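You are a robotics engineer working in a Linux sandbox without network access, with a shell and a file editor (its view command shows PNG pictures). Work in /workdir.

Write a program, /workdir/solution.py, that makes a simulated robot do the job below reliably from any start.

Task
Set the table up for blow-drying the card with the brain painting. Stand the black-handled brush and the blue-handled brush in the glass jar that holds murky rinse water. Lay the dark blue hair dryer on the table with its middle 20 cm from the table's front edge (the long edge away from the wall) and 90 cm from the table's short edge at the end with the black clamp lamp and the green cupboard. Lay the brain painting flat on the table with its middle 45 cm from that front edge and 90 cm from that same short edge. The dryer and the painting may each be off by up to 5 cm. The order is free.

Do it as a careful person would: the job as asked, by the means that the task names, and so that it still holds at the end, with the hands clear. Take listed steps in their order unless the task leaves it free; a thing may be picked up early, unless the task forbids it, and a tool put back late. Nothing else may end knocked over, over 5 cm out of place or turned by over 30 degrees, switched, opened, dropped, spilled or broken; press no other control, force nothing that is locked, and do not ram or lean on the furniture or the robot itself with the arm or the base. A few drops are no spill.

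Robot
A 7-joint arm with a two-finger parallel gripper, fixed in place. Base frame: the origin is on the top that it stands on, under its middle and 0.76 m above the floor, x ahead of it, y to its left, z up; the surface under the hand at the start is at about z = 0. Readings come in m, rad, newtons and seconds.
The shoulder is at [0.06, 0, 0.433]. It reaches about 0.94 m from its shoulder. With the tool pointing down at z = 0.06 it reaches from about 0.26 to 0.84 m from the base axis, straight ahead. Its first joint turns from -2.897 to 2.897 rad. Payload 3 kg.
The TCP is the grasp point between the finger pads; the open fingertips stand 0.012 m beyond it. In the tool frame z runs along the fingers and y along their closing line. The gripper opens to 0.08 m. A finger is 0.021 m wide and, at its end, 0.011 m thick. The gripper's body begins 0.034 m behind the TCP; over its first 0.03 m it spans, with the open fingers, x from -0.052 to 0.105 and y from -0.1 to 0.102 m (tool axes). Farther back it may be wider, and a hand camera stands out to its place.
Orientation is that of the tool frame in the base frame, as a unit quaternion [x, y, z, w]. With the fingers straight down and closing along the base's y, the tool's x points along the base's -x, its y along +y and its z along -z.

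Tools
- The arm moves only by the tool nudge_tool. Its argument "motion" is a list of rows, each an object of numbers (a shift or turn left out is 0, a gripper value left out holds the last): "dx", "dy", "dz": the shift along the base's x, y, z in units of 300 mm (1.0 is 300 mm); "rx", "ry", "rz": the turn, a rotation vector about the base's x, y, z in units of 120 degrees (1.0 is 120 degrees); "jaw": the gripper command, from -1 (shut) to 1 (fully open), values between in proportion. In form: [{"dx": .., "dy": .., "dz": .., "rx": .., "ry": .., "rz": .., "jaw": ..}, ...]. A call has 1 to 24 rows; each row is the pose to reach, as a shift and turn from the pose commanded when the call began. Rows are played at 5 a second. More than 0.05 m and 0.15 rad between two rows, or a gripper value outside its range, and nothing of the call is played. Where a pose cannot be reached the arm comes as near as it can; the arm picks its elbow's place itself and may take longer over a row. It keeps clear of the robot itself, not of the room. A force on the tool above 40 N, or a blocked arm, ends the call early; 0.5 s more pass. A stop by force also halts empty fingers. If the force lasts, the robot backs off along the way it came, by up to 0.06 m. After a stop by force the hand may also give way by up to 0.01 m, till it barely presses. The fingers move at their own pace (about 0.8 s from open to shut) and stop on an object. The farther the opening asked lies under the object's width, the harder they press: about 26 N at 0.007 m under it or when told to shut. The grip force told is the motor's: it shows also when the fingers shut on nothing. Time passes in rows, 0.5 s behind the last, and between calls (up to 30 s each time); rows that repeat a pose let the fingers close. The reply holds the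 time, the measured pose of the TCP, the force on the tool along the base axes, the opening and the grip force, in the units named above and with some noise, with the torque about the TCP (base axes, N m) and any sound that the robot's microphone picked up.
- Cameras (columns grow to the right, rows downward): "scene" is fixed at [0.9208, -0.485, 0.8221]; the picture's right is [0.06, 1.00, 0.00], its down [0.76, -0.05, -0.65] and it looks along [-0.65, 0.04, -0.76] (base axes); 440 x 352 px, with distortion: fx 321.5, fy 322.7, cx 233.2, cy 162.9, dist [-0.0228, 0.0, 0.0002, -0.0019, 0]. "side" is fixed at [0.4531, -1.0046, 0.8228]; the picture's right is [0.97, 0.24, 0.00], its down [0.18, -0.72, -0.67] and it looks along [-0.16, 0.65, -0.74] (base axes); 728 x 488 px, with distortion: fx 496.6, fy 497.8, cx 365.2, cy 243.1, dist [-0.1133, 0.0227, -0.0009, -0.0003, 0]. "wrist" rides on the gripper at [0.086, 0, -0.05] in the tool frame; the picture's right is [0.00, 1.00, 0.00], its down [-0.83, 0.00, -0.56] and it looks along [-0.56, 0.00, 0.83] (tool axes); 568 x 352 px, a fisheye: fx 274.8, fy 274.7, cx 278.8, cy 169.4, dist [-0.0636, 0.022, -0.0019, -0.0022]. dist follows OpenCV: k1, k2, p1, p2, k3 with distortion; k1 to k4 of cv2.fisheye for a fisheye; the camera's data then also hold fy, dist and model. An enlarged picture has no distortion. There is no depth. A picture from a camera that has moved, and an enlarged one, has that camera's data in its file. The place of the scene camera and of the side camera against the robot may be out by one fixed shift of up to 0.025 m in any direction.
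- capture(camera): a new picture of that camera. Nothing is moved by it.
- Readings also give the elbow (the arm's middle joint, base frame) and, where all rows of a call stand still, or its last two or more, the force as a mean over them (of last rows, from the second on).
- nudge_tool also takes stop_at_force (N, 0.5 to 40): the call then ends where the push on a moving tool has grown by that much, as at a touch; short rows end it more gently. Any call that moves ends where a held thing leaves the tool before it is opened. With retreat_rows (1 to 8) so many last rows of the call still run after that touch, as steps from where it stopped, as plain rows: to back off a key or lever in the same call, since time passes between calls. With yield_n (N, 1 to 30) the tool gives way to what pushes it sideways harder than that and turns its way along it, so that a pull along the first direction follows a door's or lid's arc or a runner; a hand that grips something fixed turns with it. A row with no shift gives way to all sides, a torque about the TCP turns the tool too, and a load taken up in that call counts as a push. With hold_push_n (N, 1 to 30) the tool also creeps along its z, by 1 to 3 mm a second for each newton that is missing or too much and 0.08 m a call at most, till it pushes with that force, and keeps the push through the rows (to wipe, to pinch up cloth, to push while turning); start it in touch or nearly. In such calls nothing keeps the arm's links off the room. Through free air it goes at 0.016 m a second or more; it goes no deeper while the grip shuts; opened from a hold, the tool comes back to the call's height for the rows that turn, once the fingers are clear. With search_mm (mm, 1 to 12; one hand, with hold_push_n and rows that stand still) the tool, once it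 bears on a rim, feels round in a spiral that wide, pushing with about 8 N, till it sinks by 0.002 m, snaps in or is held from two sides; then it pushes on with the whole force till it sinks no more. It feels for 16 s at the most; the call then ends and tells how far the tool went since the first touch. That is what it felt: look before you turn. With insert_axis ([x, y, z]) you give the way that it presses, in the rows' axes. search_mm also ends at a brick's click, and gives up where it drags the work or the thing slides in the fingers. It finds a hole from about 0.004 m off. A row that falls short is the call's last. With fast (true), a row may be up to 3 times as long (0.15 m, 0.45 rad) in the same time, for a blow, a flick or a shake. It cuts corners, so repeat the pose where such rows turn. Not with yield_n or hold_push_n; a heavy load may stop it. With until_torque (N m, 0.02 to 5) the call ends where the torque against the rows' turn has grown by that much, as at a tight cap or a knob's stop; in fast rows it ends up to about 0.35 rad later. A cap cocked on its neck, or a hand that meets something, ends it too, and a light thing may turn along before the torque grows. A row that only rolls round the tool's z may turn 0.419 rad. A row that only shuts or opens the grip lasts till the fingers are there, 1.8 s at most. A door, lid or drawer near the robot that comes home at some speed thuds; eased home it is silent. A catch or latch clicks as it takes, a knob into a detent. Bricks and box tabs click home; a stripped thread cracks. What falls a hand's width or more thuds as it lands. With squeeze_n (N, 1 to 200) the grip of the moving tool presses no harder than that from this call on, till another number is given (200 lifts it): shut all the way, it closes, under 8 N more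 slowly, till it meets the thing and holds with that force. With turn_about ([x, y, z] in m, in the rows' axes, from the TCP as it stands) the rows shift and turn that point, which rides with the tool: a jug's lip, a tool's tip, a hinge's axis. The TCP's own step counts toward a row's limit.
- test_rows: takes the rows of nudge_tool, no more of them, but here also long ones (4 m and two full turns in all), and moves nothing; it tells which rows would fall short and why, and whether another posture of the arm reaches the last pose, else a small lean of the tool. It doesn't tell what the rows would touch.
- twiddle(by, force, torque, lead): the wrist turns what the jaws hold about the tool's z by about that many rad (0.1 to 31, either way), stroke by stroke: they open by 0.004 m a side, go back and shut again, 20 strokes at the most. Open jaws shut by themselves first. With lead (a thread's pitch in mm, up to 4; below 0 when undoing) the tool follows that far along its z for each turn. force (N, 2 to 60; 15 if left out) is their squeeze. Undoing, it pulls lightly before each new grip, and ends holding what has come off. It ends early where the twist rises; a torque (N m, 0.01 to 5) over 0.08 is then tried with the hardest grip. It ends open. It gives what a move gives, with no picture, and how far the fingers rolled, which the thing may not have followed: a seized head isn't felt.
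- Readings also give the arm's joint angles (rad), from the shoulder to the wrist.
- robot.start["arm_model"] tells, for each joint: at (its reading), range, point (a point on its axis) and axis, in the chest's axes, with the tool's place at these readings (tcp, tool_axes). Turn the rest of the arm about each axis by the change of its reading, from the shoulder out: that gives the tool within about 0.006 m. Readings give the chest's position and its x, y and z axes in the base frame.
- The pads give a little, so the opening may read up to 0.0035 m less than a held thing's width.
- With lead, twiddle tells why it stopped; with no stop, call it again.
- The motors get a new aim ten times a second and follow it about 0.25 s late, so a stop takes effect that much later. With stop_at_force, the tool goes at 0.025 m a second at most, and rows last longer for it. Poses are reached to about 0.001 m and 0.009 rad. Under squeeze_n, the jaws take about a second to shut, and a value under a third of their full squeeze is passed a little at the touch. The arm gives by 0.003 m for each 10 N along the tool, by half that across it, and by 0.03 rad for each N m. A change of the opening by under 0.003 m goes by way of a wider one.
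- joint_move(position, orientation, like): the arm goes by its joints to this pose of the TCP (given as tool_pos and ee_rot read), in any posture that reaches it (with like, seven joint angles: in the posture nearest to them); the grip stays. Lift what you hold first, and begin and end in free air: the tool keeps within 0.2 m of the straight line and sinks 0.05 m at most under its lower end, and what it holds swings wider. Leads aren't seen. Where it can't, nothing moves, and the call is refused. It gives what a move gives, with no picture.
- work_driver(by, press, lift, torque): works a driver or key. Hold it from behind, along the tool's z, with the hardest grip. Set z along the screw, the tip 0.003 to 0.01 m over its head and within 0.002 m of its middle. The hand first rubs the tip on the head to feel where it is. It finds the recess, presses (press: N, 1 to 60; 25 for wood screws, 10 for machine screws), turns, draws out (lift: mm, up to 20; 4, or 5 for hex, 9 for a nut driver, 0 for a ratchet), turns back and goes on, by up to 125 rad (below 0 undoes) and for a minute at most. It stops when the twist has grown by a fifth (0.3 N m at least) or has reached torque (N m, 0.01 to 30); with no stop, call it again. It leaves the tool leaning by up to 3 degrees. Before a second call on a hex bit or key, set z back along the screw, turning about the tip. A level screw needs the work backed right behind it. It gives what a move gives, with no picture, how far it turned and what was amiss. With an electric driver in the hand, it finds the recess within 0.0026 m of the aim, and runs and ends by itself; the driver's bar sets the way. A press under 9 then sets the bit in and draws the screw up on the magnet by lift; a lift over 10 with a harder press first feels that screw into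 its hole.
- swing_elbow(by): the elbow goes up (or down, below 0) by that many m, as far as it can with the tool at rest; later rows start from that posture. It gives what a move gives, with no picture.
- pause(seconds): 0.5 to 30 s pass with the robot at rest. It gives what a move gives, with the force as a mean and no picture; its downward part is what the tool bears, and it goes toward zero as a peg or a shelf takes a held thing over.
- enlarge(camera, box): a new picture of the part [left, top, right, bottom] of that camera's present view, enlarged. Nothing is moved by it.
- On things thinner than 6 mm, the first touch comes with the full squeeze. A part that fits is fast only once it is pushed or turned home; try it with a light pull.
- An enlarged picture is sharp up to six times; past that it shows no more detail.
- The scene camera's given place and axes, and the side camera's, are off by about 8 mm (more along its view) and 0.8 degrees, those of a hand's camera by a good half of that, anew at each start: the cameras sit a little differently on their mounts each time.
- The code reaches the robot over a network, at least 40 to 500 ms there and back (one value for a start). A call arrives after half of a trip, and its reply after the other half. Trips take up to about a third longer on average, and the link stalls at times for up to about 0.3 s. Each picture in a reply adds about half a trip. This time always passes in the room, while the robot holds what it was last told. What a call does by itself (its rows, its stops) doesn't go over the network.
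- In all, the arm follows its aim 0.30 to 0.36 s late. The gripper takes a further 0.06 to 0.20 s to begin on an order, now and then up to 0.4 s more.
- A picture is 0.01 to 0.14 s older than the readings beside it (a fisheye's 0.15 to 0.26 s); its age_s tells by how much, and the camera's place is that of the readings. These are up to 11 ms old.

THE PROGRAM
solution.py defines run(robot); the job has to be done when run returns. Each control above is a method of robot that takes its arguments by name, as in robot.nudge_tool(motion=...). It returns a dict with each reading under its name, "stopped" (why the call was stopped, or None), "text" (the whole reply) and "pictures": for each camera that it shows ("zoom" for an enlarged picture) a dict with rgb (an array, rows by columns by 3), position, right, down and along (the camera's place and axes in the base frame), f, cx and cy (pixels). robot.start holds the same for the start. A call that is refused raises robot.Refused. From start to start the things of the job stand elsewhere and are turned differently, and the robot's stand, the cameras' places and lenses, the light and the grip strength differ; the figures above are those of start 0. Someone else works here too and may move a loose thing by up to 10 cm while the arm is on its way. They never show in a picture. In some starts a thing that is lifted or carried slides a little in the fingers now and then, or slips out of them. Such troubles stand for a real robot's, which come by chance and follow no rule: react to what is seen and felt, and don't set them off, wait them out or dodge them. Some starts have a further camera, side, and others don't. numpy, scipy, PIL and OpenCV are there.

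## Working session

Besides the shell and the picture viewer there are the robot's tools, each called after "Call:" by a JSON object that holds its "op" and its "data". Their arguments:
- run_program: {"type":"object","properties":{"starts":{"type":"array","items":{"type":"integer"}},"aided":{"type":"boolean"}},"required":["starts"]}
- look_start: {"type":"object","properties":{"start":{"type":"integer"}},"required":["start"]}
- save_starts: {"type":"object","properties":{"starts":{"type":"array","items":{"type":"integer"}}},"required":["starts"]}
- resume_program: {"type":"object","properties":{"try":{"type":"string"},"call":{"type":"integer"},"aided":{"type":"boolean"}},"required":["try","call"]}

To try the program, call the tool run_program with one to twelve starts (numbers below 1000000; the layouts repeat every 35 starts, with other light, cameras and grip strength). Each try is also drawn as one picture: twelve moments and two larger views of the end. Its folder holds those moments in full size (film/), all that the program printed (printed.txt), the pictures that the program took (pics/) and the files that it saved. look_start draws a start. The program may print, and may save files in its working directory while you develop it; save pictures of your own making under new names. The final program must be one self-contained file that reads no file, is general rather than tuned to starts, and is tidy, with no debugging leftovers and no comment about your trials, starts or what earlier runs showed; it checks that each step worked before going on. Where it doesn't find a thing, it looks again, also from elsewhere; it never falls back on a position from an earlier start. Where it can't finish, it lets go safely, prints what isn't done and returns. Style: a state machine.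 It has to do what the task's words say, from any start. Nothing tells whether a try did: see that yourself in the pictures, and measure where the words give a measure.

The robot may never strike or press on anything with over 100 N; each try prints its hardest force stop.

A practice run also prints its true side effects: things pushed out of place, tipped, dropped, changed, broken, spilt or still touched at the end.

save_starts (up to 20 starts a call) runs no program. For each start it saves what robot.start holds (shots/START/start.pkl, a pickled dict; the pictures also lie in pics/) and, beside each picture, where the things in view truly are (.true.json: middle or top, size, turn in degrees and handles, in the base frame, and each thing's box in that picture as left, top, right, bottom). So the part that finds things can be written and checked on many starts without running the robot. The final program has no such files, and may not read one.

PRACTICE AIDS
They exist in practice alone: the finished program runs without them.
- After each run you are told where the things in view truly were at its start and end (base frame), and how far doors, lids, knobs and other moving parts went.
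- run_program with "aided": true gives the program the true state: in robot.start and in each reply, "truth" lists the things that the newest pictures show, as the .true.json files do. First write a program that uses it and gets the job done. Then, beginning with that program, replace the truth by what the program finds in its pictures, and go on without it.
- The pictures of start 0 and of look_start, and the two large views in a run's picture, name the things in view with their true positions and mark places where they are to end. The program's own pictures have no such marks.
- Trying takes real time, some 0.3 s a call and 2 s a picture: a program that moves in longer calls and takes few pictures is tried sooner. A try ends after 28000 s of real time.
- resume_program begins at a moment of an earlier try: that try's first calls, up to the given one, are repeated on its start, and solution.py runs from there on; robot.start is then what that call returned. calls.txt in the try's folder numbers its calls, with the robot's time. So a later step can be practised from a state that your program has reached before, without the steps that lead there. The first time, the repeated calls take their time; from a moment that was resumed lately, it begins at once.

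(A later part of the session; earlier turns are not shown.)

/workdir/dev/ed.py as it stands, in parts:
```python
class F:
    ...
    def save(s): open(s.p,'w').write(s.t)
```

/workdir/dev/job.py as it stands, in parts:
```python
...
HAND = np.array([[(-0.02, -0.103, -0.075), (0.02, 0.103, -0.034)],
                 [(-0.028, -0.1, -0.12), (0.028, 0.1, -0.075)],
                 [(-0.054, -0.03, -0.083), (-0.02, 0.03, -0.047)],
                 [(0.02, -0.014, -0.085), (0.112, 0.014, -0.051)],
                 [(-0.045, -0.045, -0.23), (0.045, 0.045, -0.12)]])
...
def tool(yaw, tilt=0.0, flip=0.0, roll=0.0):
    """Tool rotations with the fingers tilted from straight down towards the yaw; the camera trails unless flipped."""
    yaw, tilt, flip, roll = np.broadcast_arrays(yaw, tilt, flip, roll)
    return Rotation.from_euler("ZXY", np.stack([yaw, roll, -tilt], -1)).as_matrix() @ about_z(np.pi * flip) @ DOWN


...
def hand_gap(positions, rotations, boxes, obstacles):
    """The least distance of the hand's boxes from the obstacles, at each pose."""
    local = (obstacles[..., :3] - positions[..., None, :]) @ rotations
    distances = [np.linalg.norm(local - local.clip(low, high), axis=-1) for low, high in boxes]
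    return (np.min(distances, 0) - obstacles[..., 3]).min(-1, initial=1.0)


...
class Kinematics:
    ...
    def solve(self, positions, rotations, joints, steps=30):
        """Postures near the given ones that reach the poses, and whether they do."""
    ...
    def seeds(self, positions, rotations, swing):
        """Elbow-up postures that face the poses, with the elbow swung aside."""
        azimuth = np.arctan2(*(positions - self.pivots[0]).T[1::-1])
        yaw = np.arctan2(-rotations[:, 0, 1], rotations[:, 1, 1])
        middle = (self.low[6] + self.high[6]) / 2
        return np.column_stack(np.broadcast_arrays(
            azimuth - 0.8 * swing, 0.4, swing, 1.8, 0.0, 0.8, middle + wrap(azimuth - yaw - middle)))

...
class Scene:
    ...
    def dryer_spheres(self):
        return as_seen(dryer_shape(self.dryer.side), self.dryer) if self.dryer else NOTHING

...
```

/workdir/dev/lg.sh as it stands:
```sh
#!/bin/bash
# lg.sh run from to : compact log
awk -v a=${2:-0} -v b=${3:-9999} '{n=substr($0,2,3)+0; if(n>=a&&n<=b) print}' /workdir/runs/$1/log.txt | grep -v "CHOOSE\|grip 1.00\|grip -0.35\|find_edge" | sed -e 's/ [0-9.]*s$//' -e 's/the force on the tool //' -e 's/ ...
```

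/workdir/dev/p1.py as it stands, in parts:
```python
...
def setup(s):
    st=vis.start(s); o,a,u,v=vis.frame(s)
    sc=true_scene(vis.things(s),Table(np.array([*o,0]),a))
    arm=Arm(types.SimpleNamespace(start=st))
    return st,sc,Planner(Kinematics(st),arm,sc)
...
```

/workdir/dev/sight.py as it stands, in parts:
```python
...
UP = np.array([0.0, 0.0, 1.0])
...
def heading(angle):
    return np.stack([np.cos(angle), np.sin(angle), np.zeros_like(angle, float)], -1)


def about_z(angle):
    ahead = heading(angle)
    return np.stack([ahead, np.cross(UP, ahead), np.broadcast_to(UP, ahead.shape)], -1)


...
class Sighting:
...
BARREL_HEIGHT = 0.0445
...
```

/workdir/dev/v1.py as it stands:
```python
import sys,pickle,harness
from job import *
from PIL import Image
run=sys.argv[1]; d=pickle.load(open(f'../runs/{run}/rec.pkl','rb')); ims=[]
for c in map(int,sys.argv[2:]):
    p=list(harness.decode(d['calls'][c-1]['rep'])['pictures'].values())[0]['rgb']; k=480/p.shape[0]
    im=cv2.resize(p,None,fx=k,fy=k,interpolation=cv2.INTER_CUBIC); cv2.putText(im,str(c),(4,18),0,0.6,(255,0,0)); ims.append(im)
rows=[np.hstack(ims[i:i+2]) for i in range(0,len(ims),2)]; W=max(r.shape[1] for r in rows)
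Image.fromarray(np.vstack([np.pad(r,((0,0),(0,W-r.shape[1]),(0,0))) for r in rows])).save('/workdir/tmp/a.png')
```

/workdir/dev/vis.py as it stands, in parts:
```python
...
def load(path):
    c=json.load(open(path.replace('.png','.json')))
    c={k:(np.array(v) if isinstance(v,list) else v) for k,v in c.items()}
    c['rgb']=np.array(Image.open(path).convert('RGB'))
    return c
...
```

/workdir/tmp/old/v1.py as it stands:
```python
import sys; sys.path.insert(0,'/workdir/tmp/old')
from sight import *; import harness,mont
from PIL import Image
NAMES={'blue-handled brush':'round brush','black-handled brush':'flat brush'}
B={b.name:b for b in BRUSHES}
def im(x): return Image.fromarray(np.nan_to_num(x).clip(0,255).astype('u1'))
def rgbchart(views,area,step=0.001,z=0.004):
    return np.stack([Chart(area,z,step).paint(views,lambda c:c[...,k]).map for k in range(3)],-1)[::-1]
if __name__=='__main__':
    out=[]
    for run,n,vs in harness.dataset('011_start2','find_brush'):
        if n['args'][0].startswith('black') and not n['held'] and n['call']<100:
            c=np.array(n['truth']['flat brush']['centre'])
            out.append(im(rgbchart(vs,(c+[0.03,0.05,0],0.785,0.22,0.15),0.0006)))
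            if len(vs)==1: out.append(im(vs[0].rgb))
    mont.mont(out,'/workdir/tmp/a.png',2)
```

View /workdir/runs/043_start399/film.png

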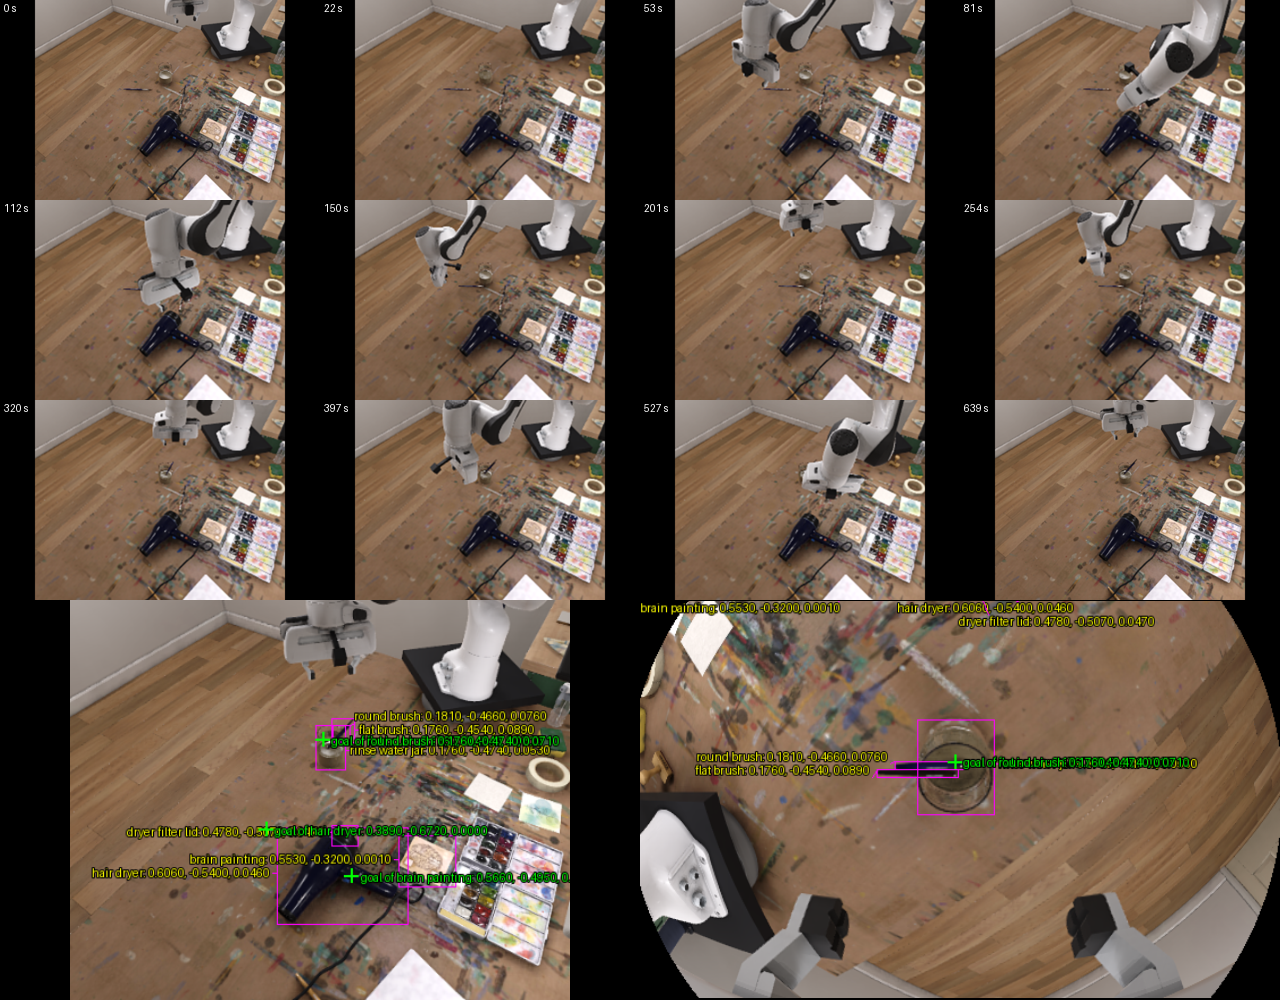

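```bash
cd /workdir/dev; cat p2.py; cat > m9.py <<'E'
import pickle,glob,numpy as np
np.set_printoptions(precision=3,suppress=True)
n=0
for f in sorted(glob.glob('../runs/*/rec.pkl')):
    d=pickle.load(open(f,'rb')); last={t['name']:t for t in d['start'].get('truth') or []}; n+=1
    for i,c in enumerate(d['calls']):
        for t in (c.get('rep') or {}).get('truth') or []:
            k=t['name']
            if k in('hair dryer','rinse water jar','brain painting') and k in last:
                s=np.linalg.norm(np.subtract(t['centre'],last[k]['centre']))
                if s>0.012 and (k=='rinse water jar' or not any(x['tag'] in(('LAY_DRYER',) if k[0]=='h' else('SLIDE_CARD',)) and x['name']=='nudge_tool' for x in d['calls'][last[k].get('i',0):i])):
                    print(f.split('/')[2],i,c['tag'],k,last[k]['centre'],t['centre'],last[k].get('yaw'),t.get('yaw'))
            last[k]=dict(t,i=i)
print(n)
E
python3 m9.py
```

```text
# planner for a brush that lies beside the jar
from p1 import *
from multiprocessing import Pool
def case(seed):
    rng=np.random.default_rng(seed); s=seed%35
    st,sc,P=setup(s); b,o=BRUSHES[::1 if rng.random()<.5 else -1]; del sc.lying[o]
    e=heading(rng.uniform(0,7)); f=sc.jar.place-0.031*e+0.008*UP
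    if rng.random()<.5: sc.standing[o]=np.array([f,f+o.length*unit(0.062*e+0.097*UP)])
    while True:
        y=rng.uniform(-np.pi,np.pi); c=sc.jar.place+rng.uniform(0.045,0.16)*heading(rng.uniform(0,7))
        sc.lying[b]=Sighting(c-(b.tip+b.butt)/2*heading(y),y,1); sp=sc.lying_spheres([b],0.004)
        if gap(sp,sc.obstacles())>0.002 and sc.table.local(sp[:,:3])[:,1].min()>0.01 and sp[:,1].max()<(-0.12 if sc.table.yaw<0 else 9): break
    if seed==4:
        b,o=BRUSHES[::-1]; y=0.017; sc.jar.place=np.array([.087,-.317,0]); sc.lying={b:Sighting(np.array([0.143,-0.373,0])-(b.tip+b.butt)/2*heading(y),y,1)}
        f=sc.jar.place+[-0.031,0,0.008]; sc.standing={o:np.array([f,f+o.length*unit(np.array([.062,0,.097]))])}
    t=time.time(); rel=(sc.jar.place-sc.lying[b].place)@about_z(sc.lying[b].yaw)
    r='grasp' if P.brush_grasp(b) else None
    if not r:
        p=P.brush_fetch(b); r='fetch' if p else ('NONE' if len(P.brush_draws(b)[1]) else 'NODRAW')
    return seed,r,b.name[:4],np.round(rel[:2]*1000),bool(sc.standing),np.round(sc.table.local(sc.jar.place)[:2],2),round(time.time()-t,1)
if __name__=='__main__':
    R=Pool(2).map(case,range(int(sys.argv[1])))
    for r in R:
        if r[1][0]=='N': print(*r)
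    import collections; print(collections.Counter(r[1] for r in R),max(r[-1] for r in R))
010_start0 168 GRASP_DRYER hair dryer [0.491, -0.438, 0.046] [0.491, -0.437, 0.094] 66.0 66.0
010_start0 169 LAY_DRYER hair dryer [0.491, -0.437, 0.094] [0.459, -0.512, 0.092] 66.0 61.0
011_start0 176 GRASP_DRYER hair dryer [0.491, -0.438, 0.046] [0.489, -0.437, 0.091] 66.0 66.0
011_start0 177 LAY_DRYER hair dryer [0.489, -0.437, 0.091] [0.463, -0.51, 0.088] 66.0 56.0
011_start2 95 GRASP_BRUSH hair dryer [0.281, 0.302, 0.046] [0.263, 0.321, 0.077] 48.0 51.0
011_start2 96 STAND_BRUSH hair dryer [0.263, 0.321, 0.077] [0.324, 0.245, 0.081] 51.0 16.0
011_start2 97 STAND_BRUSH hair dryer [0.324, 0.245, 0.081] [0.348, 0.149, 0.078] 16.0 -7.0
011_start2 98 STAND_BRUSH hair dryer [0.348, 0.149, 0.078] [0.353, 0.06, 0.085] -7.0 -39.0
011_start2 99 STAND_BRUSH hair dryer [0.353, 0.06, 0.085] [0.325, 0.023, 0.096] -39.0 -58.0
011_start2 102 STAND_BRUSH hair dryer [0.325, 0.023, 0.096] [0.292, -0.003, 0.069] -58.0 -63.0
011_start2 106 STAND_BRUSH hair dryer [0.293, -0.002, 0.07] [0.311, -0.008, 0.084] -63.0 -49.0
011_start2 107 STAND_BRUSH hair dryer [0.311, -0.008, 0.084] [0.324, -0.002, 0.093] -49.0 -46.0
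011_start2 109 STAND_BRUSH hair dryer [0.319, 0.003, 0.092] [0.311, -0.016, 0.082] -46.0 -45.0
011_start2 158 GRASP_DRYER hair dryer [0.31, -0.017, 0.082] [0.315, -0.026, 0.125] -45.0 -51.0
011_start2 159 LAY_DRYER hair dryer [0.315, -0.026, 0.125] [0.416, 0.035, 0.125] -51.0 -5.0
011_start2 176 GRASP_DRYER hair dryer [0.546, 0.209, 0.046] [0.546, 0.211, 0.093] 72.0 73.0
011_start2 177 LAY_DRYER hair dryer [0.546, 0.211, 0.093] [0.547, 0.227, 0.093] 73.0 86.0
011_start7 187 GRASP_DRYER hair dryer [0.561, -0.725, 0.046] [0.558, -0.729, 0.09] 49.0 44.0
011_start7 188 LAY_DRYER hair dryer [0.558, -0.729, 0.09] [0.508, -0.711, 0.09] 44.0 40.0
014_start23 227 GRASP_DRYER hair dryer [0.644, -0.523, 0.047] [0.636, -0.537, 0.087] -136.0 -124.0
014_start23 228 LAY_DRYER hair dryer [0.636, -0.537, 0.087] [0.538, -0.59, 0.087] -124.0 -93.0
014_start30 201 GRASP_DRYER hair dryer [0.574, -0.547, 0.046] [0.576, -0.544, 0.091] 48.0 48.0
014_start30 202 LAY_DRYER hair dryer [0.576, -0.544, 0.091] [0.516, -0.589, 0.092] 48.0 49.0
014_start31 156 GRASP_DRYER hair dryer [0.606, -0.546, 0.046] [0.605, -0.547, 0.091] -37.0 -37.0
014_start31 157 LAY_DRYER hair dryer [0.605, -0.547, 0.091] [0.537, -0.59, 0.089] -37.0 -18.0
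014_start31 180 GRASP_DRYER hair dryer [0.386, -0.652, 0.046] [0.386, -0.651, 0.094] 22.0 21.0
014_start5 127 STAND_BRUSH rinse water jar [-0.001, -0.356, 0.053] [-0.004, -0.341, 0.057] -135.0 -136.0
014_start5 160 GRASP_DRYER hair dryer [0.577, -0.511, 0.047] [0.572, -0.514, 0.087] 176.0 -179.0
014_start5 161 LAY_DRYER hair dryer [0.572, -0.514, 0.087] [0.531, -0.532, 0.086] -179.0 139.0
015_start37 192 GRASP_DRYER hair dryer [0.283, 0.302, 0.046] [0.285, 0.304, 0.088] 49.0 49.0
015_start37 193 LAY_DRYER hair dryer [0.285, 0.304, 0.088] [0.377, 0.286, 0.088] 49.0 70.0
015_start55 155 GRASP_DRYER hair dryer [0.57, -0.769, 0.047] [0.562, -0.781, 0.092] 43.0 31.0
015_start55 156 LAY_DRYER hair dryer [0.562, -0.781, 0.092] [0.504, -0.752, 0.091] 31.0 29.0
015_start65 247 GRASP_DRYER hair dryer [0.569, -0.545, 0.046] [0.57, -0.545, 0.09] 46.0 45.0
015_start65 248 LAY_DRYER hair dryer [0.57, -0.545, 0.09] [0.512, -0.59, 0.092] 45.0 41.0
016_start12 256 GRASP_DRYER hair dryer [0.543, -0.483, 0.046] [0.543, -0.483, 0.096] -26.0 -26.0
016_start12 257 LAY_DRYER hair dryer [0.543, -0.483, 0.096] [0.501, -0.555, 0.092] -26.0 -11.0
016_start13 147 GRASP_DRYER hair dryer [0.532, -0.442, 0.071] [0.528, -0.44, 0.119] 123.0 123.0
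016_start13 148 LAY_DRYER hair dryer [0.528, -0.44, 0.119] [0.493, -0.512, 0.12] 123.0 98.0
016_start14 203 GRASP_DRYER hair dryer [0.595, -0.534, 0.046] [0.593, -0.533, 0.088] 130.0 129.0
016_start14 204 LAY_DRYER hair dryer [0.593, -0.533, 0.088] [0.541, -0.57, 0.088] 129.0 103.0
016_start15 155 GRASP_DRYER hair dryer [0.573, -0.553, 0.046] [0.571, -0.552, 0.092] 96.0 96.0
016_start15 156 LAY_DRYER hair dryer [0.571, -0.552, 0.092] [0.52, -0.587, 0.089] 96.0 81.0
016_start15 208 GRASP_DRYER hair dryer [0.47, -0.631, 0.046] [0.471, -0.631, 0.091] 91.0 91.0
016_start15 209 LAY_DRYER hair dryer [0.471, -0.631, 0.091] [0.451, -0.646, 0.093] 91.0 73.0
016_start6 144 GRASP_DRYER hair dryer [0.587, -0.515, 0.046] [0.586, -0.515, 0.099] 46.0 46.0
016_start6 145 LAY_DRYER hair dryer [0.586, -0.515, 0.099] [0.523, -0.57, 0.096] 46.0 43.0
016_start8 142 GRASP_DRYER hair dryer [0.491, -0.566, 0.046] [0.492, -0.566, 0.095] 33.0 33.0
016_start8 143 LAY_DRYER hair dryer [0.492, -0.566, 0.095] [0.458, -0.605, 0.094] 33.0 32.0
016_start9 195 GRASP_DRYER hair dryer [0.588, -0.481, 0.051] [0.587, -0.48, 0.1] 100.0 100.0
016_start9 196 LAY_DRYER hair dryer [0.587, -0.48, 0.1] [0.526, -0.546, 0.101] 100.0 83.0
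017_start16 146 GRASP_DRYER hair dryer [0.502, 0.362, 0.046] [0.499, 0.364, 0.094] 145.0 145.0
017_start16 147 LAY_DRYER hair dryer [0.499, 0.364, 0.094] [0.513, 0.325, 0.093] 145.0 143.0
017_start17 213 GRASP_DRYER hair dryer [0.586, -0.715, 0.046] [0.562, -0.684, 0.095] 47.0 44.0
017_start17 214 LAY_DRYER hair dryer [0.562, -0.684, 0.095] [0.507, -0.683, 0.093] 44.0 36.0
017_start18 148 GRASP_DRYER hair dryer [0.569, -0.515, 0.046] [0.571, -0.517, 0.093] -37.0 -37.0
017_start18 149 LAY_DRYER hair dryer [0.571, -0.517, 0.093] [0.514, -0.579, 0.094] -37.0 -18.0
017_start19 145 GRASP_DRYER hair dryer [0.45, 0.457, 0.046] [0.452, 0.458, 0.091] -40.0 -40.0
017_start19 146 LAY_DRYER hair dryer [0.452, 0.458, 0.091] [0.519, 0.353, 0.094] -40.0 10.0
017_start21 250 GRASP_DRYER hair dryer [0.222, 0.288, 0.046] [0.222, 0.289, 0.089] 37.0 36.0
017_start21 250 GRASP_DRYER brain painting [0.179, 0.412, 0.001] [0.16, 0.415, 0.001] None None
017_start21 251 LAY_DRYER hair dryer [0.222, 0.289, 0.089] [0.336, 0.275, 0.086] 36.0 56.0
017_start24 154 GRASP_DRYER hair dryer [0.623, -0.513, 0.046] [0.574, -0.488, 0.088] -138.0 -129.0
017_start24 155 LAY_DRYER hair dryer [0.574, -0.488, 0.088] [0.488, -0.569, 0.087] -129.0 -91.0
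017_start26 194 GRASP_DRYER hair dryer [0.627, 0.434, 0.046] [0.625, 0.434, 0.093] 80.0 80.0
017_start26 195 LAY_DRYER hair dryer [0.625, 0.434, 0.093] [0.598, 0.377, 0.092] 80.0 91.0
017_start46 212 GRASP_DRYER hair dryer [0.533, -0.433, 0.046] [0.535, -0.432, 0.092] -124.0 -124.0
017_start46 213 LAY_DRYER hair dryer [0.535, -0.432, 0.092] [0.457, -0.554, 0.091] -124.0 -76.0
018_start27 145 GRASP_DRYER hair dryer [0.628, -0.505, 0.046] [0.628, -0.507, 0.086] 129.0 127.0
018_start27 146 LAY_DRYER hair dryer [0.628, -0.507, 0.086] [0.562, -0.556, 0.087] 127.0 102.0
018_start29 157 GRASP_DRYER hair dryer [0.585, -0.486, 0.046] [0.586, -0.486, 0.095] -48.0 -48.0
018_start29 158 LAY_DRYER hair dryer [0.586, -0.486, 0.095] [0.522, -0.563, 0.096] -48.0 -25.0
018_start32 146 GRASP_DRYER hair dryer [0.528, -0.58, 0.046] [0.528, -0.579, 0.094] 64.0 64.0
018_start32 147 LAY_DRYER hair dryer [0.528, -0.579, 0.094] [0.483, -0.614, 0.095] 64.0 60.0
018_start33 208 GRASP_DRYER hair dryer [0.525, -0.509, 0.046] [0.525, -0.509, 0.093] 84.0 84.0
018_start33 209 LAY_DRYER hair dryer [0.525, -0.509, 0.093] [0.492, -0.566, 0.093] 84.0 63.0
018_start34 211 GRASP_DRYER hair dryer [0.657, -0.53, 0.046] [0.658, -0.531, 0.095] 45.0 45.0
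018_start34 212 LAY_DRYER hair dryer [0.658, -0.531, 0.095] [0.569, -0.576, 0.094] 45.0 42.0
018_start60 148 GRASP_DRYER hair dryer [0.555, -0.524, 0.046] [0.555, -0.524, 0.087] 131.0 130.0
018_start60 149 LAY_DRYER hair dryer [0.555, -0.524, 0.087] [0.514, -0.567, 0.087] 130.0 104.0
018_start60 202 GRASP_DRYER hair dryer [0.42, -0.641, 0.046] [0.419, -0.639, 0.09] 89.0 89.0
018_start60 203 LAY_DRYER hair dryer [0.419, -0.639, 0.09] [0.415, -0.653, 0.092] 89.0 76.0
018_start60 256 GRASP_DRYER hair dryer [0.412, -0.644, 0.046] [0.414, -0.643, 0.09] 85.0 85.0
018_start60 257 LAY_DRYER hair dryer [0.414, -0.643, 0.09] [0.407, -0.653, 0.091] 85.0 85.0
022_start80 212 GRASP_DRYER hair dryer [0.562, -0.457, 0.046] [0.563, -0.457, 0.097] -131.0 -131.0
022_start80 213 LAY_DRYER hair dryer [0.563, -0.457, 0.097] [0.47, -0.572, 0.096] -131.0 -80.0
032_start100 242 GRASP_DRYER hair dryer [0.573, -0.546, 0.046] [0.572, -0.547, 0.091] 47.0 47.0
032_start100 243 LAY_DRYER hair dryer [0.572, -0.547, 0.091] [0.514, -0.636, 0.095] 47.0 -1.0
032_start101 214 GRASP_DRYER hair dryer [0.606, -0.546, 0.046] [0.607, -0.547, 0.093] -37.0 -37.0
032_start101 215 LAY_DRYER hair dryer [0.607, -0.547, 0.093] [0.536, -0.599, 0.093] -37.0 -17.0
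032_start72 202 GRASP_DRYER hair dryer [0.279, 0.303, 0.046] [0.281, 0.304, 0.088] 48.0 47.0
032_start72 203 LAY_DRYER hair dryer [0.281, 0.304, 0.088] [0.374, 0.287, 0.088] 47.0 68.0
032_start90 150 GRASP_DRYER hair dryer [0.57, -0.768, 0.046] [0.53, -0.729, 0.09] 44.0 30.0
032_start90 151 LAY_DRYER hair dryer [0.53, -0.729, 0.09] [0.481, -0.717, 0.091] 30.0 28.0
032_start92 208 GRASP_DRYER hair dryer [0.624, -0.505, 0.046] [0.623, -0.505, 0.095] 35.0 34.0
032_start92 209 LAY_DRYER hair dryer [0.623, -0.505, 0.095] [0.546, -0.559, 0.094] 34.0 30.0
032_start93 221 GRASP_DRYER hair dryer [0.641, -0.521, 0.046] [0.589, -0.5, 0.087] -135.0 -123.0
032_start93 222 LAY_DRYER hair dryer [0.589, -0.5, 0.087] [0.51, -0.57, 0.089] -123.0 -96.0
038_start319 233 GRASP_DRYER hair dryer [0.569, -0.501, 0.046] [0.558, -0.5, 0.087] -176.0 -171.0
038_start319 234 LAY_DRYER hair dryer [0.558, -0.5, 0.087] [0.54, -0.512, 0.087] -171.0 135.0
042_start388 122 FETCH_BRUSH hair dryer [0.553, -0.605, 0.046] [0.527, -0.604, 0.046] -130.0 -124.0
042_start388 124 FETCH_BRUSH hair dryer [0.528, -0.603, 0.046] [0.52, -0.607, 0.063] -125.0 -123.0
042_start388 125 FETCH_BRUSH hair dryer [0.52, -0.607, 0.063] [0.512, -0.596, 0.046] -123.0 -126.0
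042_start388 275 GRASP_DRYER hair dryer [0.512, -0.597, 0.047] [0.491, -0.573, 0.091] -126.0 -125.0
042_start388 276 LAY_DRYER hair dryer [0.491, -0.573, 0.091] [0.43, -0.651, 0.092] -125.0 -76.0
042_start399 276 GRASP_DRYER hair dryer [0.595, -0.533, 0.046] [0.597, -0.533, 0.088] 130.0 129.0
042_start399 277 LAY_DRYER hair dryer [0.597, -0.533, 0.088] [0.537, -0.575, 0.089] 129.0 108.0
042_start406 463 GRASP_DRYER hair dryer [0.223, 0.288, 0.046] [0.221, 0.287, 0.087] 38.0 37.0
042_start406 463 GRASP_DRYER brain painting [0.178, 0.412, 0.001] [0.165, 0.41, 0.001] None None
042_start406 464 LAY_DRYER hair dryer [0.221, 0.287, 0.087] [0.331, 0.271, 0.092] 37.0 51.0
042_start409 159 GRASP_DRYER hair dryer [0.624, -0.513, 0.046] [0.575, -0.49, 0.085] -139.0 -129.0
042_start409 160 LAY_DRYER hair dryer [0.575, -0.49, 0.085] [0.49, -0.57, 0.086] -129.0 -90.0
042_start411 153 GRASP_DRYER hair dryer [0.625, 0.433, 0.046] [0.625, 0.435, 0.092] 80.0 80.0
042_start411 154 LAY_DRYER hair dryer [0.625, 0.435, 0.092] [0.597, 0.375, 0.095] 80.0 91.0
043_start14 161 GRASP_DRYER hair dryer [0.596, -0.532, 0.046] [0.597, -0.534, 0.089] 130.0 129.0
043_start14 162 LAY_DRYER hair dryer [0.597, -0.534, 0.089] [0.542, -0.574, 0.088] 129.0 103.0
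043_start201 145 GRASP_DRYER hair dryer [0.626, 0.433, 0.046] [0.626, 0.434, 0.094] 80.0 80.0
043_start201 146 LAY_DRYER hair dryer [0.626, 0.434, 0.094] [0.598, 0.373, 0.095] 80.0 91.0
043_start255 84 AIM_BRUSH rinse water jar [0.079, -0.344, 0.053] [0.126, -0.325, 0.063] 102.0 85.0
043_start255 85 AIM_BRUSH rinse water jar [0.126, -0.325, 0.063] [0.101, -0.329, 0.053] 85.0 88.0
043_start255 158 GRASP_DRYER hair dryer [0.562, -0.458, 0.046] [0.562, -0.459, 0.089] -131.0 -132.0
043_start255 159 LAY_DRYER hair dryer [0.562, -0.459, 0.089] [0.51, -0.504, 0.046] -132.0 -107.0
043_start255 220 GRASP_DRYER hair dryer [0.51, -0.504, 0.046] [0.509, -0.506, 0.094] -107.0 -107.0
043_start255 221 LAY_DRYER hair dryer [0.509, -0.506, 0.094] [0.455, -0.599, 0.095] -107.0 -64.0
043_start399 239 GRASP_DRYER hair dryer [0.595, -0.534, 0.046] [0.606, -0.54, 0.046] 130.0 133.0
043_start406 200 GRASP_DRYER hair dryer [0.222, 0.289, 0.046] [0.225, 0.292, 0.084] 37.0 37.0
043_start406 200 GRASP_DRYER brain painting [0.179, 0.412, 0.001] [0.165, 0.412, 0.001] None None
043_start406 201 LAY_DRYER hair dryer [0.225, 0.292, 0.084] [0.34, 0.279, 0.087] 37.0 61.0
51
```

```bash
cd /workdir; dev/lg.sh 043_start255 60 230 | grep -v "standing\|card" | head -50
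```

```text
[ 60 102] dryer 2 0.75 err [ 0 0 -2]
[ 72 124] jar 3 0.67 err [1 1]
[ 72 124] brush blue- 5 0.96 err [ 0 2 -1]
[ 72 124] brush black 5 0.80 err [0 0 0]
[ 72 124] GRASP_BRUSH blue [1. 0.175 0. 0.045]
[ 76 138] brush blue- 1 0.91 err [ 2 5 -1]
[ 80 153] stop: row 12: changed by as much as [0.1951, -0.5603, 0.0137] [-0.9, -0.2, 0.0]
[ 81 155] grip -1.00 -> 0.0048
[ 82 158] AIM_BRUSH blue 
[ 88 168] jar 1 0.40 err [1 0]
[ 88 168] held 0.71 swing -27 slide 10 true-believed [-2. -1. 18.] open 0.0049
[ 88 168] AIM_BRUSH blue 
[ 94 178] jar 1 0.68 err [0 0]
[ 94 178] held 0.21 swing 1 slide 0 true-believed [-0. -0. -4.] open 0.0048
[ 94 178] STAND_BRUSH blue 
[ 97 187] jar 1 0.23 NONE 
[ 97 187] held 0.01 None true-believed [-1. -0. -4.] open 0.0048
[112 214] jar 3 0.56 err [1 2]
[112 214] GRASP_BRUSH black [1. 0.175 0. 0.045]
[116 222] brush black 1 0.85 err [1 1 0]
[120 236] stop: row 11: changed by as much as [0.2633, -0.3948, 0.0135] [-0.5, 0.2, 0.5]
[121 238] grip -1.00 -> 0.0046
[122 241] AIM_BRUSH black 
[130 256] jar 1 0.46 err [0 0]
[130 256] held 0.53 swing 0 slide -1 true-believed [1. 0. 1.] open 0.0046
[130 256] STAND_BRUSH black 
[133 265] jar 1 0.46 err [0 0]
[133 265] held 0.33 swing 13 slide -31 true-believed [0. 0. 1.] open 0.0046
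[151 298] jar 3 0.54 err [1 0]
[151 298] GRASP_DRYER [ 5 33]
[155 307] dryer 1 0.57 err [ 101 -100 -1]
[158 319] grip -1.00 -> 0.0623
[159 322] LAY_DRYER 
[160 325] stop: row 13: the held thing left the tool; the commanded [0.5454, -0.5239, 0.095] [-0.1, -0.1, -0.9]
[160 325] PRINT LAY_DRYER: a motion ended early (stopped in row 13: the held thing left the tool; the commanded pose is now the measured one)
[160 325] RECOVER 
[164 335] SURVEY 
[191 376] dryer 10 0.63 err [ 0 1 -1]
[191 376] jar 10 0.75 err [1 0]
[196 386] dryer 2 0.76 err [ 1 0 -1]
[211 413] jar 3 0.57 err [1 0]
[211 413] GRASP_DRYER [ 0 33]
[217 426] dryer 1 0.54 err [ 1 0 -1]
[220 438] grip -1.00 -> 0.0616
[221 441] LAY_DRYER 
[225 455] stop: row 7: changed by as much as [0.3366, -0.6216, 0.0429] [-1.0, 0.8, -2.8]
[227 459] SURVEY 
```

```bash
cd /workdir/dev; cat > t9.py <<'E'
import sys,pickle,numpy as np
from job import *
np.set_printoptions(precision=3,suppress=True,linewidth=220)
d=pickle.load(open(f'../runs/{sys.argv[1]}/rec.pkl','rb')); names=sys.argv[4].split(',')
for i in range(int(sys.argv[2]),int(sys.argv[3])+1):
    c=d['calls'][i-1]; r=c['rep']; R=Rotation.from_quat(r['ee_rot']).as_matrix()
    print(i,c['name'][:7],'%.1f'%r['clock'],r['tool_pos'],'z',R[:,2].round(2),'x',R[:,0].round(2),r['force'],'%.3f'%r['opening'],np.round(r['joint angles'],2),(r.get('stopped') or '')[:40],r.get('sound',''))
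    for t in r.get('truth') or []:
        if any(n in t['name'] for n in names): print('       ',t['name'],t['centre'],t.get('yaw'))
E
python3 t9.py 043_start255 82 88 jar,round; python3 t9.py 042_start388 118 127 dryer,flat | grep -v "lid\|switch"; ../dev/lg.sh 042_start388 105 128
```

```text
82 nudge_t 158.0 [0.1954, -0.5609, 0.1436] z [-0.11 -0.14 -0.98] x [-0.6  -0.78  0.18] [0.4, 0.7, -0.6] 0.005 [-1.22  0.56 -0.11  2.16 -0.26  0.33 -1.98]  
        rinse water jar [0.078, -0.346, 0.053] 103.0
        round brush [0.17, -0.594, 0.116] -128.0
83 joint_m 160.2 [0.0982, -0.4656, 0.1945] z [ 0.09  0.17 -0.98] x [-0.88 -0.45 -0.16] [-0.5, 0.0, -1.3] 0.005 [-1.37  0.27 -0.13  2.39  0.23  0.66 -2.17]  
        rinse water jar [0.078, -0.346, 0.053] 103.0
        round brush [0.069, -0.476, 0.155] -159.0
84 joint_m 162.1 [0.082, -0.3724, 0.2219] z [ 0.5   0.19 -0.84] x [-0.86 -0.03 -0.52] [-1.2, -1.5, 0.8] 0.005 [-1.52  0.07 -0.16  2.61  0.68  0.88 -2.32]  
        rinse water jar [0.079, -0.344, 0.053] 102.0
        round brush [0.068, -0.367, 0.174] 163.0
85 joint_m 164.1 [0.0996, -0.3363, 0.254] z [ 0.8  -0.16 -0.57] x [-0.53  0.24 -0.81] [-0.2, 0.2, -0.6] 0.005 [-1.59 -0.1  -0.25  2.82  1.22  1.02 -2.52]  
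        rinse water jar [0.126, -0.325, 0.063] 85.0
        round brush [0.107, -0.333, 0.205] 47.0
86 joint_m 166.2 [0.0809, -0.3465, 0.2592] z [ 0.68 -0.68 -0.26] x [-0.18  0.19 -0.96] [0.5, 0.3, -1.4] 0.005 [-1.76 -0.06 -0.23  2.98  1.87  1.22 -2.93]  
        rinse water jar [0.101, -0.329, 0.053] 88.0
        round brush [0.097, -0.363, 0.215] -45.0
87 pause 167.6 [0.0811, -0.3465, 0.2592] z [ 0.68 -0.68 -0.26] x [-0.19  0.19 -0.96] [-0.8, -0.9, 0.1] 0.005 [-1.75 -0.06 -0.23  2.98  1.87  1.22 -2.93]  
        rinse water jar [0.101, -0.329, 0.053] 88.0
        round brush [0.097, -0.363, 0.215] -45.0
118 nudge_t 226.3 [0.2473, -0.6772, 0.0133] z [-0. -0. -1.] x [-0.24  0.97 -0.  ] [0.6, 0.0, 1.6] 0.008 [-1.29  1.16 -0.01  1.36  0.01  0.62  0.02]  
        flat brush [0.039, -0.499, 0.086] -134.0
        hair dryer [0.553, -0.605, 0.046] -130.0
        dryer cord [0.666, -0.817, 0.009] None
119 nudge_t 228.0 [0.2473, -0.6771, 0.0127] z [-0. -0. -1.] x [-0.24  0.97 -0.  ] [0.2, 1.6, 1.6] 0.008 [-1.29  1.16 -0.01  1.35  0.01  0.62  0.02] stopped in row 4: the force on the tool  
        flat brush [0.039, -0.499, 0.086] -134.0
        hair dryer [0.553, -0.605, 0.046] -130.0
        dryer cord [0.666, -0.817, 0.009] None
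120 nudge_t 229.7 [0.2473, -0.6773, 0.0136] z [-0. -0. -1.] x [-0.24  0.97 -0.  ] [0.1, 0.2, -0.3] 0.008 [-1.29  1.16 -0.01  1.36  0.01  0.62  0.02]  
        flat brush [0.039, -0.499, 0.086] -134.0
        hair dryer [0.553, -0.605, 0.046] -130.0
        dryer cord [0.666, -0.817, 0.009] None
121 nudge_t 231.5 [0.2473, -0.6773, 0.0135] z [-0. -0. -1.] x [-0.24  0.97 -0.  ] [0.7, 0.3, 1.0] 0.007 [-1.29  1.16 -0.01  1.36  0.01  0.62  0.02]  
        flat brush [0.039, -0.499, 0.086] -134.0
        hair dryer [0.553, -0.605, 0.046] -130.0
        dryer cord [0.667, -0.817, 0.009] None
122 nudge_t 233.1 [0.2473, -0.6773, 0.0166] z [-0. -0. -1.] x [-0.24  0.97 -0.  ] [-0.2, -0.3, 0.6] 0.007 [-1.29  1.15 -0.01  1.36  0.01  0.62  0.02]  
        flat brush [0.039, -0.499, 0.086] -134.0
        hair dryer [0.553, -0.605, 0.046] -130.0
        dryer cord [0.667, -0.817, 0.01] None
123 nudge_t 236.9 [0.1841, -0.6121, 0.0169] z [-0. -0. -1.] x [-0.24  0.97 -0.  ] [0.7, -0.3, 0.1] 0.007 [-1.36  0.97 -0.01  1.76  0.02  0.41 -0.05]  
        flat brush [0.039, -0.499, 0.086] -134.0
        hair dryer [0.527, -0.604, 0.046] -124.0
124 nudge_t 238.7 [0.1843, -0.6121, 0.0167] z [-0. -0. -1.] x [-0.24  0.97 -0.  ] [0.6, 0.8, -0.2] 0.012 [-1.36  0.97 -0.01  1.76  0.02  0.41 -0.05]  
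        flat brush [0.039, -0.499, 0.086] -134.0
        hair dryer [0.528, -0.603, 0.046] -125.0
125 nudge_t 242.0 [0.1844, -0.6124, 0.1438] z [-0. -0. -1.] x [-0.24  0.97 -0.  ] [1.6, 0.7, 0.4] 0.013 [-1.34  0.67 -0.03  1.91  0.03  0.56 -0.06]  
        flat brush [0.039, -0.499, 0.086] -134.0
        hair dryer [0.52, -0.607, 0.063] -123.0
126 nudge_t 244.7 [0.1844, -0.6125, 0.1439] z [-0. -0. -1.] x [-0.24  0.97 -0.  ] [0.6, 0.2, -0.2] 0.080 [-1.34  0.67 -0.03  1.91  0.03  0.56 -0.05]  
        flat brush [0.039, -0.499, 0.086] -134.0
        hair dryer [0.512, -0.596, 0.046] -126.0
127 joint_m 247.2 [0.0947, -0.4961, 0.2834] z [ 0.    0.5  -0.87] x [0.   0.87 0.5 ] [0.4, 0.8, -0.5] 0.080 [-1.46  0.34 -0.06  1.96  0.05  1.35  0.03]  
        flat brush [0.039, -0.499, 0.086] -134.0
        hair dryer [0.512, -0.596, 0.046] -126.0
[105 195] jar 3 0.73 err [2 0]
[105 195] standing black 3 0.64 err [5 5 6]
[105 195] FETCH_BRUSH blue [ 0. 1. 0. 0. -0.015]
[108 202] brush blue- 1 0.77 err [ 0 -4 -2]
[110 207] grip -0.55 -> 0.0177
[113 217] stop: row 7: changed by as much as [0.2482, -0.6778, 0.0121] [-0.2, -0.2, 1.1]
[115 221] grip -0.70 -> 0.0119
[116 223] stop: row 5: changed by as much as [0.2479, -0.6774, 0.0121] [-0.8, -0.9, 1.0]
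[118 226] grip -0.82 -> 0.0076
[119 228] stop: row 4: changed by as much as [0.2473, -0.6771, 0.0127] [0.2, 1.6, 1.6]
[121 232] grip -0.93 -> 0.0072
[124 239] grip -0.70 -> 0.0121Traceback (most recent call last):
  File "/workdir/dev/t9.py", line 6, in <module>
    c=d['calls'][i-1]; r=c['rep']; R=Rotation.from_quat(r['ee_rot']).as_matrix()
                                                        ~^^^^^^^^^^
KeyError: 'ee_rot'
```

```bash
cd /workdir/dev; python3 c9.py 042_start388,60,0.33,-0.65 2>&1 | tail -3; cp ../tmp/a.png ../tmp/b.png; ../dev/lg.sh 042_start388 128 260 | grep "BRUSH\|brush\|stop\|grip"; python3 v1.py 042_start388 108; python3 - <<'E'
from PIL import Image
a,b=Image.open('/workdir/tmp/a.png'),Image.open('/workdir/tmp/b.png'); c=Image.new('RGB',(a.width+b.width,501)); c.paste(a,(0,0)); c.paste(b,(a.width,0)); c.save('/workdir/tmp/a.png')
E
```

```text
    if s.i>=len(s._calls) or s._calls[s.i]['name']!=name: raise s.End(s.i,name)
                                                          ^^^^^^^^^^^^^^^^^^^^^
harness.Replay.End: (74, 'enlarge')
[168 309] brush blue- 5 0.84 err [ 3 -3 1]
[168 309] FETCH_BRUSH blue [0. 1. 0. 0. 0.03]
[171 318] brush blue- 1 0.82 err [ 2 -5 0]
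[173 324] grip -0.55 -> 0.0178
[175 332] stop: row 8: changed by as much as [0.1742, -0.5686, 0.0121] [-0.2, 0.1, 0.2]
[177 336] grip -0.70 -> 0.0117
[178 337] stop: row 4: changed by as much as [0.1735, -0.5684, 0.0122] [0.0, 0.0, 0.7]
[180 342] grip -0.82 -> 0.0090
[181 343] stop: row 2: the held thing left the tool; the commanded [0.174, -0.5686, 0.0129] [-0.2, -0.3, 0.2]
[183 348] grip -0.93 -> 0.0072
[186 357] grip -0.70 -> 0.0118
[234 435] brush blue- 5 0.97 err [ 2 -2 1]
[234 435] GRASP_BRUSH blue [1. 0.175 0. 0.045]
[237 444] brush blue- 1 0.98 err [ 1 -4 1]
[241 458] stop: row 8: changed by as much as [0.2414, -0.4885, 0.0137] [0.3, 0.4, 0.0]
[242 460] grip -1.00 -> 0.0057
[243 462] AIM_BRUSH blue 
[249 473] STAND_BRUSH blue 
```

View /workdir/tmp/a.png

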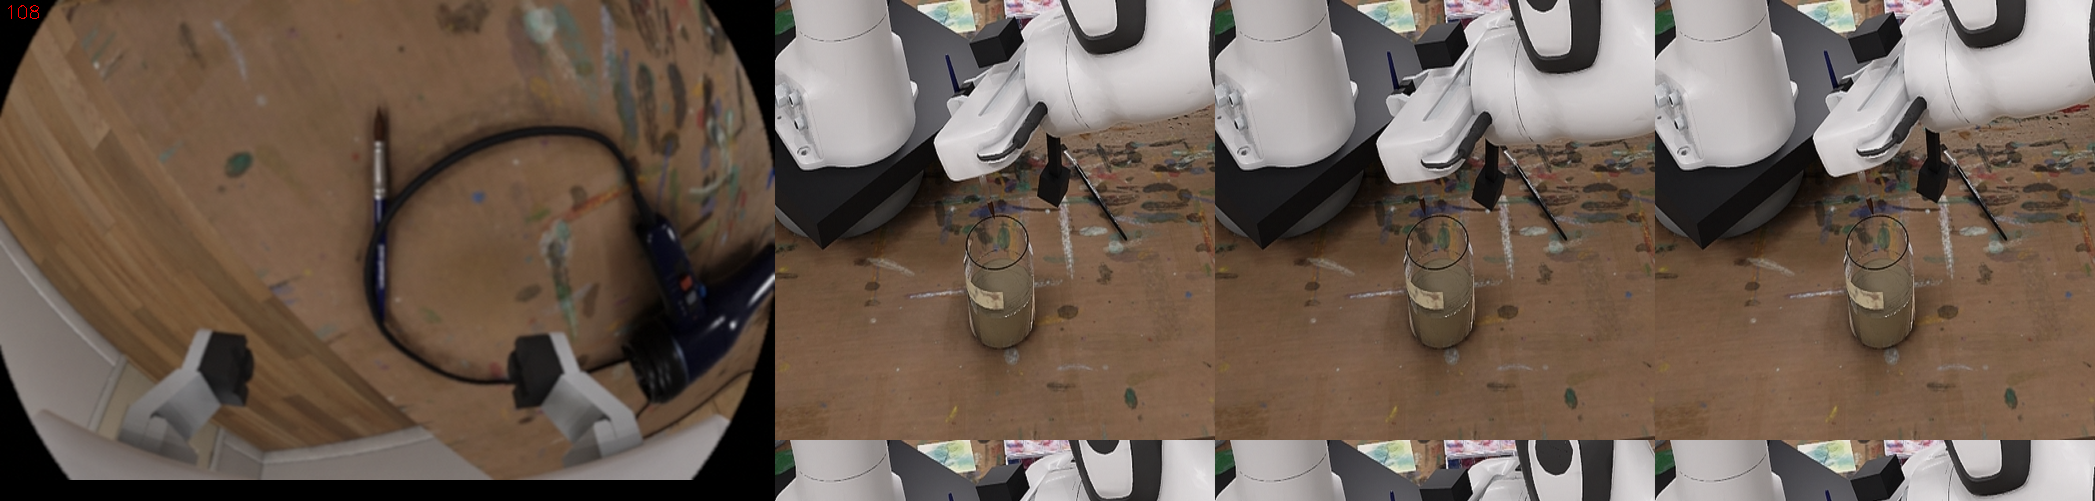

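```bash
cd /workdir/dev; cat p1.py; cat > d9.py <<'E'
from p1 import *
st,sc,P=setup(14); K=P.kinematics
sc.dryer=Sighting(np.zeros(3),0.0,1,1)
for x in (-0.033,-0.02,-0.008):
  for tilt in (15,0,-10,-20,-30,-40):
    row=[]
    for flip in (0,1):
        R=tool(0.0,np.radians(tilt),flip)[None]; w=np.array([[x,0,BARREL_HEIGHT]])
        backs=np.arange(0,0.04,0.0005); g=hand_gap(w-backs[:,None]*R[0,:,2],np.repeat(R,len(backs),0),HAND,sc.dryer_spheres()); b=backs[np.argmax(g>0.001)]
        # nozzle outward: yaw = az+180
        az=np.radians(-47); rs=np.arange(0.78,1.0,0.004); RR=np.repeat(about_z(az+np.pi)@R,len(rs),0); pos=rs[:,None]*heading(az)+BARREL_HEIGHT*UP-b*RR[:,:,2]
        j,ok=K.solve(pos,RR,K.seeds(pos,RR,0.0)); row.append('back %.4f waist reach %.3f'%(b,rs[ok].max()+x+0.033 if ok.any() else 0))
    print(x,tilt,row)
E
python3 d9.py
```

```text
# planner on true layouts
import sys; sys.path.insert(0,'/workdir/dev')
from job import *
import vis,time,types
np.set_printoptions(precision=2,suppress=True,linewidth=200)
NAMES={'round brush':BRUSHES[0],'flat brush':BRUSHES[1]}
def true_scene(T,table):
    sc=Scene(); sc.table=table
    c=lambda n:np.array(T[n]['centre'])*FLAT
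    sc.jar=Sighting(c('rinse water jar'),0,1)
    y=np.radians(T['hair dryer']['yaw']); sc.dryer=Sighting(c('hair dryer')+about_z(y)@[0,0.071,0],y,1)
    k=np.array(T['brain painting']['corners']); sc.card=Sighting(c('brain painting'),np.arctan2(*(k[1]-k[0])[1::-1]),1)
    for n,b in NAMES.items():
        y=np.radians(T[n]['yaw']); sc.lying[b]=Sighting(c(n)-(b.tip+b.butt)/2*heading(y),y,1)
    return sc
def setup(s):
    st=vis.start(s); o,a,u,v=vis.frame(s)
    sc=true_scene(vis.things(s),Table(np.array([*o,0]),a))
    arm=Arm(types.SimpleNamespace(start=st))
    return st,sc,Planner(Kinematics(st),arm,sc)
def simulate(s,st,sc,P):
    out=[]; t=time.time(); cam=np.array(st['pictures']['scene']['position'])
    for it in range(8):
        for b in list(sc.lying):
            p=P.brush_grasp(b)
            if p: break
        else: p=None
        if p:
            seen=sc.lying.pop(b); _,_,skew,reach=p.choice; d=heading(seen.yaw+skew)
            h=Hold(b,b.length-reach,d@p.rotations[-1])
            P.arm.joints=p.joints
            q=P.insertion(h,sc.jar.place,cam)
            out.append('%s f%d t%d s%d e%d'%(b.name[:4],p.choice[0],round(np.degrees(p.choice[1])),round(np.degrees(skew)),reach*1000))
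            if q is None: out.append('NOINS'); continue
            try: r=len(P.route(q.joints,h.spheres()))
            except Failure: r='NOROUTE'
            out.append('b%d l%d d%d r%s;'%(np.degrees(abs(wrap(q.choice[0]-np.arctan2(*(cam-sc.jar.place)[1::-1])))),round(np.degrees(q.choice[1])),q.choice[3]*1000,r))
            e=-heading(q.choice[0]); f=sc.jar.place-0.031*e+0.008*UP
            sc.standing[b]=(f,f+b.length*unit(0.062*e+0.097*UP)); P.arm.joints=q.joints
            continue
        for b in list(sc.lying):
            p=P.brush_fetch(b)
            if p: break
        else: p=None
        if p:
            sh=p.positions[4]-p.positions[2]; sc.lying[b].place=sc.lying[b].place+sh
            out.append('FETCH %s %s t%d r%d x%d;'%(b.name[:4],np.round((sh@about_z(sc.table.yaw))[:2]*100),np.degrees(p.choice[2]),np.degrees(p.choice[3]),p.choice[4]*1000)); continue
        way=list(filter(None,(P.brush_grasp(b,False) for b in sc.lying)))
        if way or not sc.dryer_is_placed(0.02):
            p=P.dryer_move(way,True)
            if not p: out.append('NODRYER'); break
            R=p.rotations[-1]@p.rotations[0].T; turn=np.arctan2(R[1,0],R[0,0])
            sc.dryer=Sighting((p.positions[-2]-R@(p.positions[1]-sc.dryer.place))*FLAT,sc.dryer.yaw+turn,1)
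            out.append('%s h%d t%d lean%d up%d;'%('dry' if sc.dryer_is_placed(.01) else 'PARK',round(np.degrees(wrap(sc.dryer.yaw-sc.table.yaw))-81),np.degrees(turn),np.degrees(np.arccos(-p.rotations[0][2,2])),round(100*(p.positions[2,2]-p.positions[1,2]))))
            continue
        break
    if sc.lying: out.append('LEFT')
    p=P.card_slide(); out.append('card q3=%.1f'%p.joints[2] if p else 'NOCARD')
    return ' '.join(out)+' %.0fs'%(time.time()-t)
if __name__=='__main__':
    for s in map(int,sys.argv[1:]) if sys.argv[1:] else range(35):
        print(s,simulate(s,*setup(s)),flush=True)
-0.033 15 ['back 0.0000 waist reach 0.000', 'back 0.0000 waist reach 0.000']
-0.033 0 ['back 0.0045 waist reach 0.824', 'back 0.0045 waist reach 0.824']
-0.033 -10 ['back 0.0100 waist reach 0.860', 'back 0.0160 waist reach 0.860']
-0.033 -20 ['back 0.0215 waist reach 0.892', 'back 0.0360 waist reach 0.900']
-0.033 -30 ['back 0.0375 waist reach 0.924', 'back 0.0000 waist reach 0.892']
-0.033 -40 ['back 0.0000 waist reach 0.900', 'back 0.0000 waist reach 0.900']
-0.02 15 ['back 0.0015 waist reach 0.000', 'back 0.0015 waist reach 0.000']
-0.02 0 ['back 0.0070 waist reach 0.837', 'back 0.0070 waist reach 0.837']
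-0.02 -10 ['back 0.0130 waist reach 0.873', 'back 0.0140 waist reach 0.873']
-0.02 -20 ['back 0.0220 waist reach 0.905', 'back 0.0320 waist reach 0.909']
-0.02 -30 ['back 0.0380 waist reach 0.937', 'back 0.0000 waist reach 0.905']
-0.02 -40 ['back 0.0000 waist reach 0.913', 'back 0.0000 waist reach 0.913']
-0.008 15 ['back 0.0045 waist reach 0.000', 'back 0.0045 waist reach 0.000']
-0.008 0 ['back 0.0090 waist reach 0.853', 'back 0.0090 waist reach 0.853']
-0.008 -10 ['back 0.0145 waist reach 0.885', 'back 0.0145 waist reach 0.885']
-0.008 -20 ['back 0.0225 waist reach 0.917', 'back 0.0275 waist reach 0.921']
-0.008 -30 ['back 0.0380 waist reach 0.949', 'back 0.0000 waist reach 0.917']
-0.008 -40 ['back 0.0000 waist reach 0.925', 'back 0.0000 waist reach 0.925']
```

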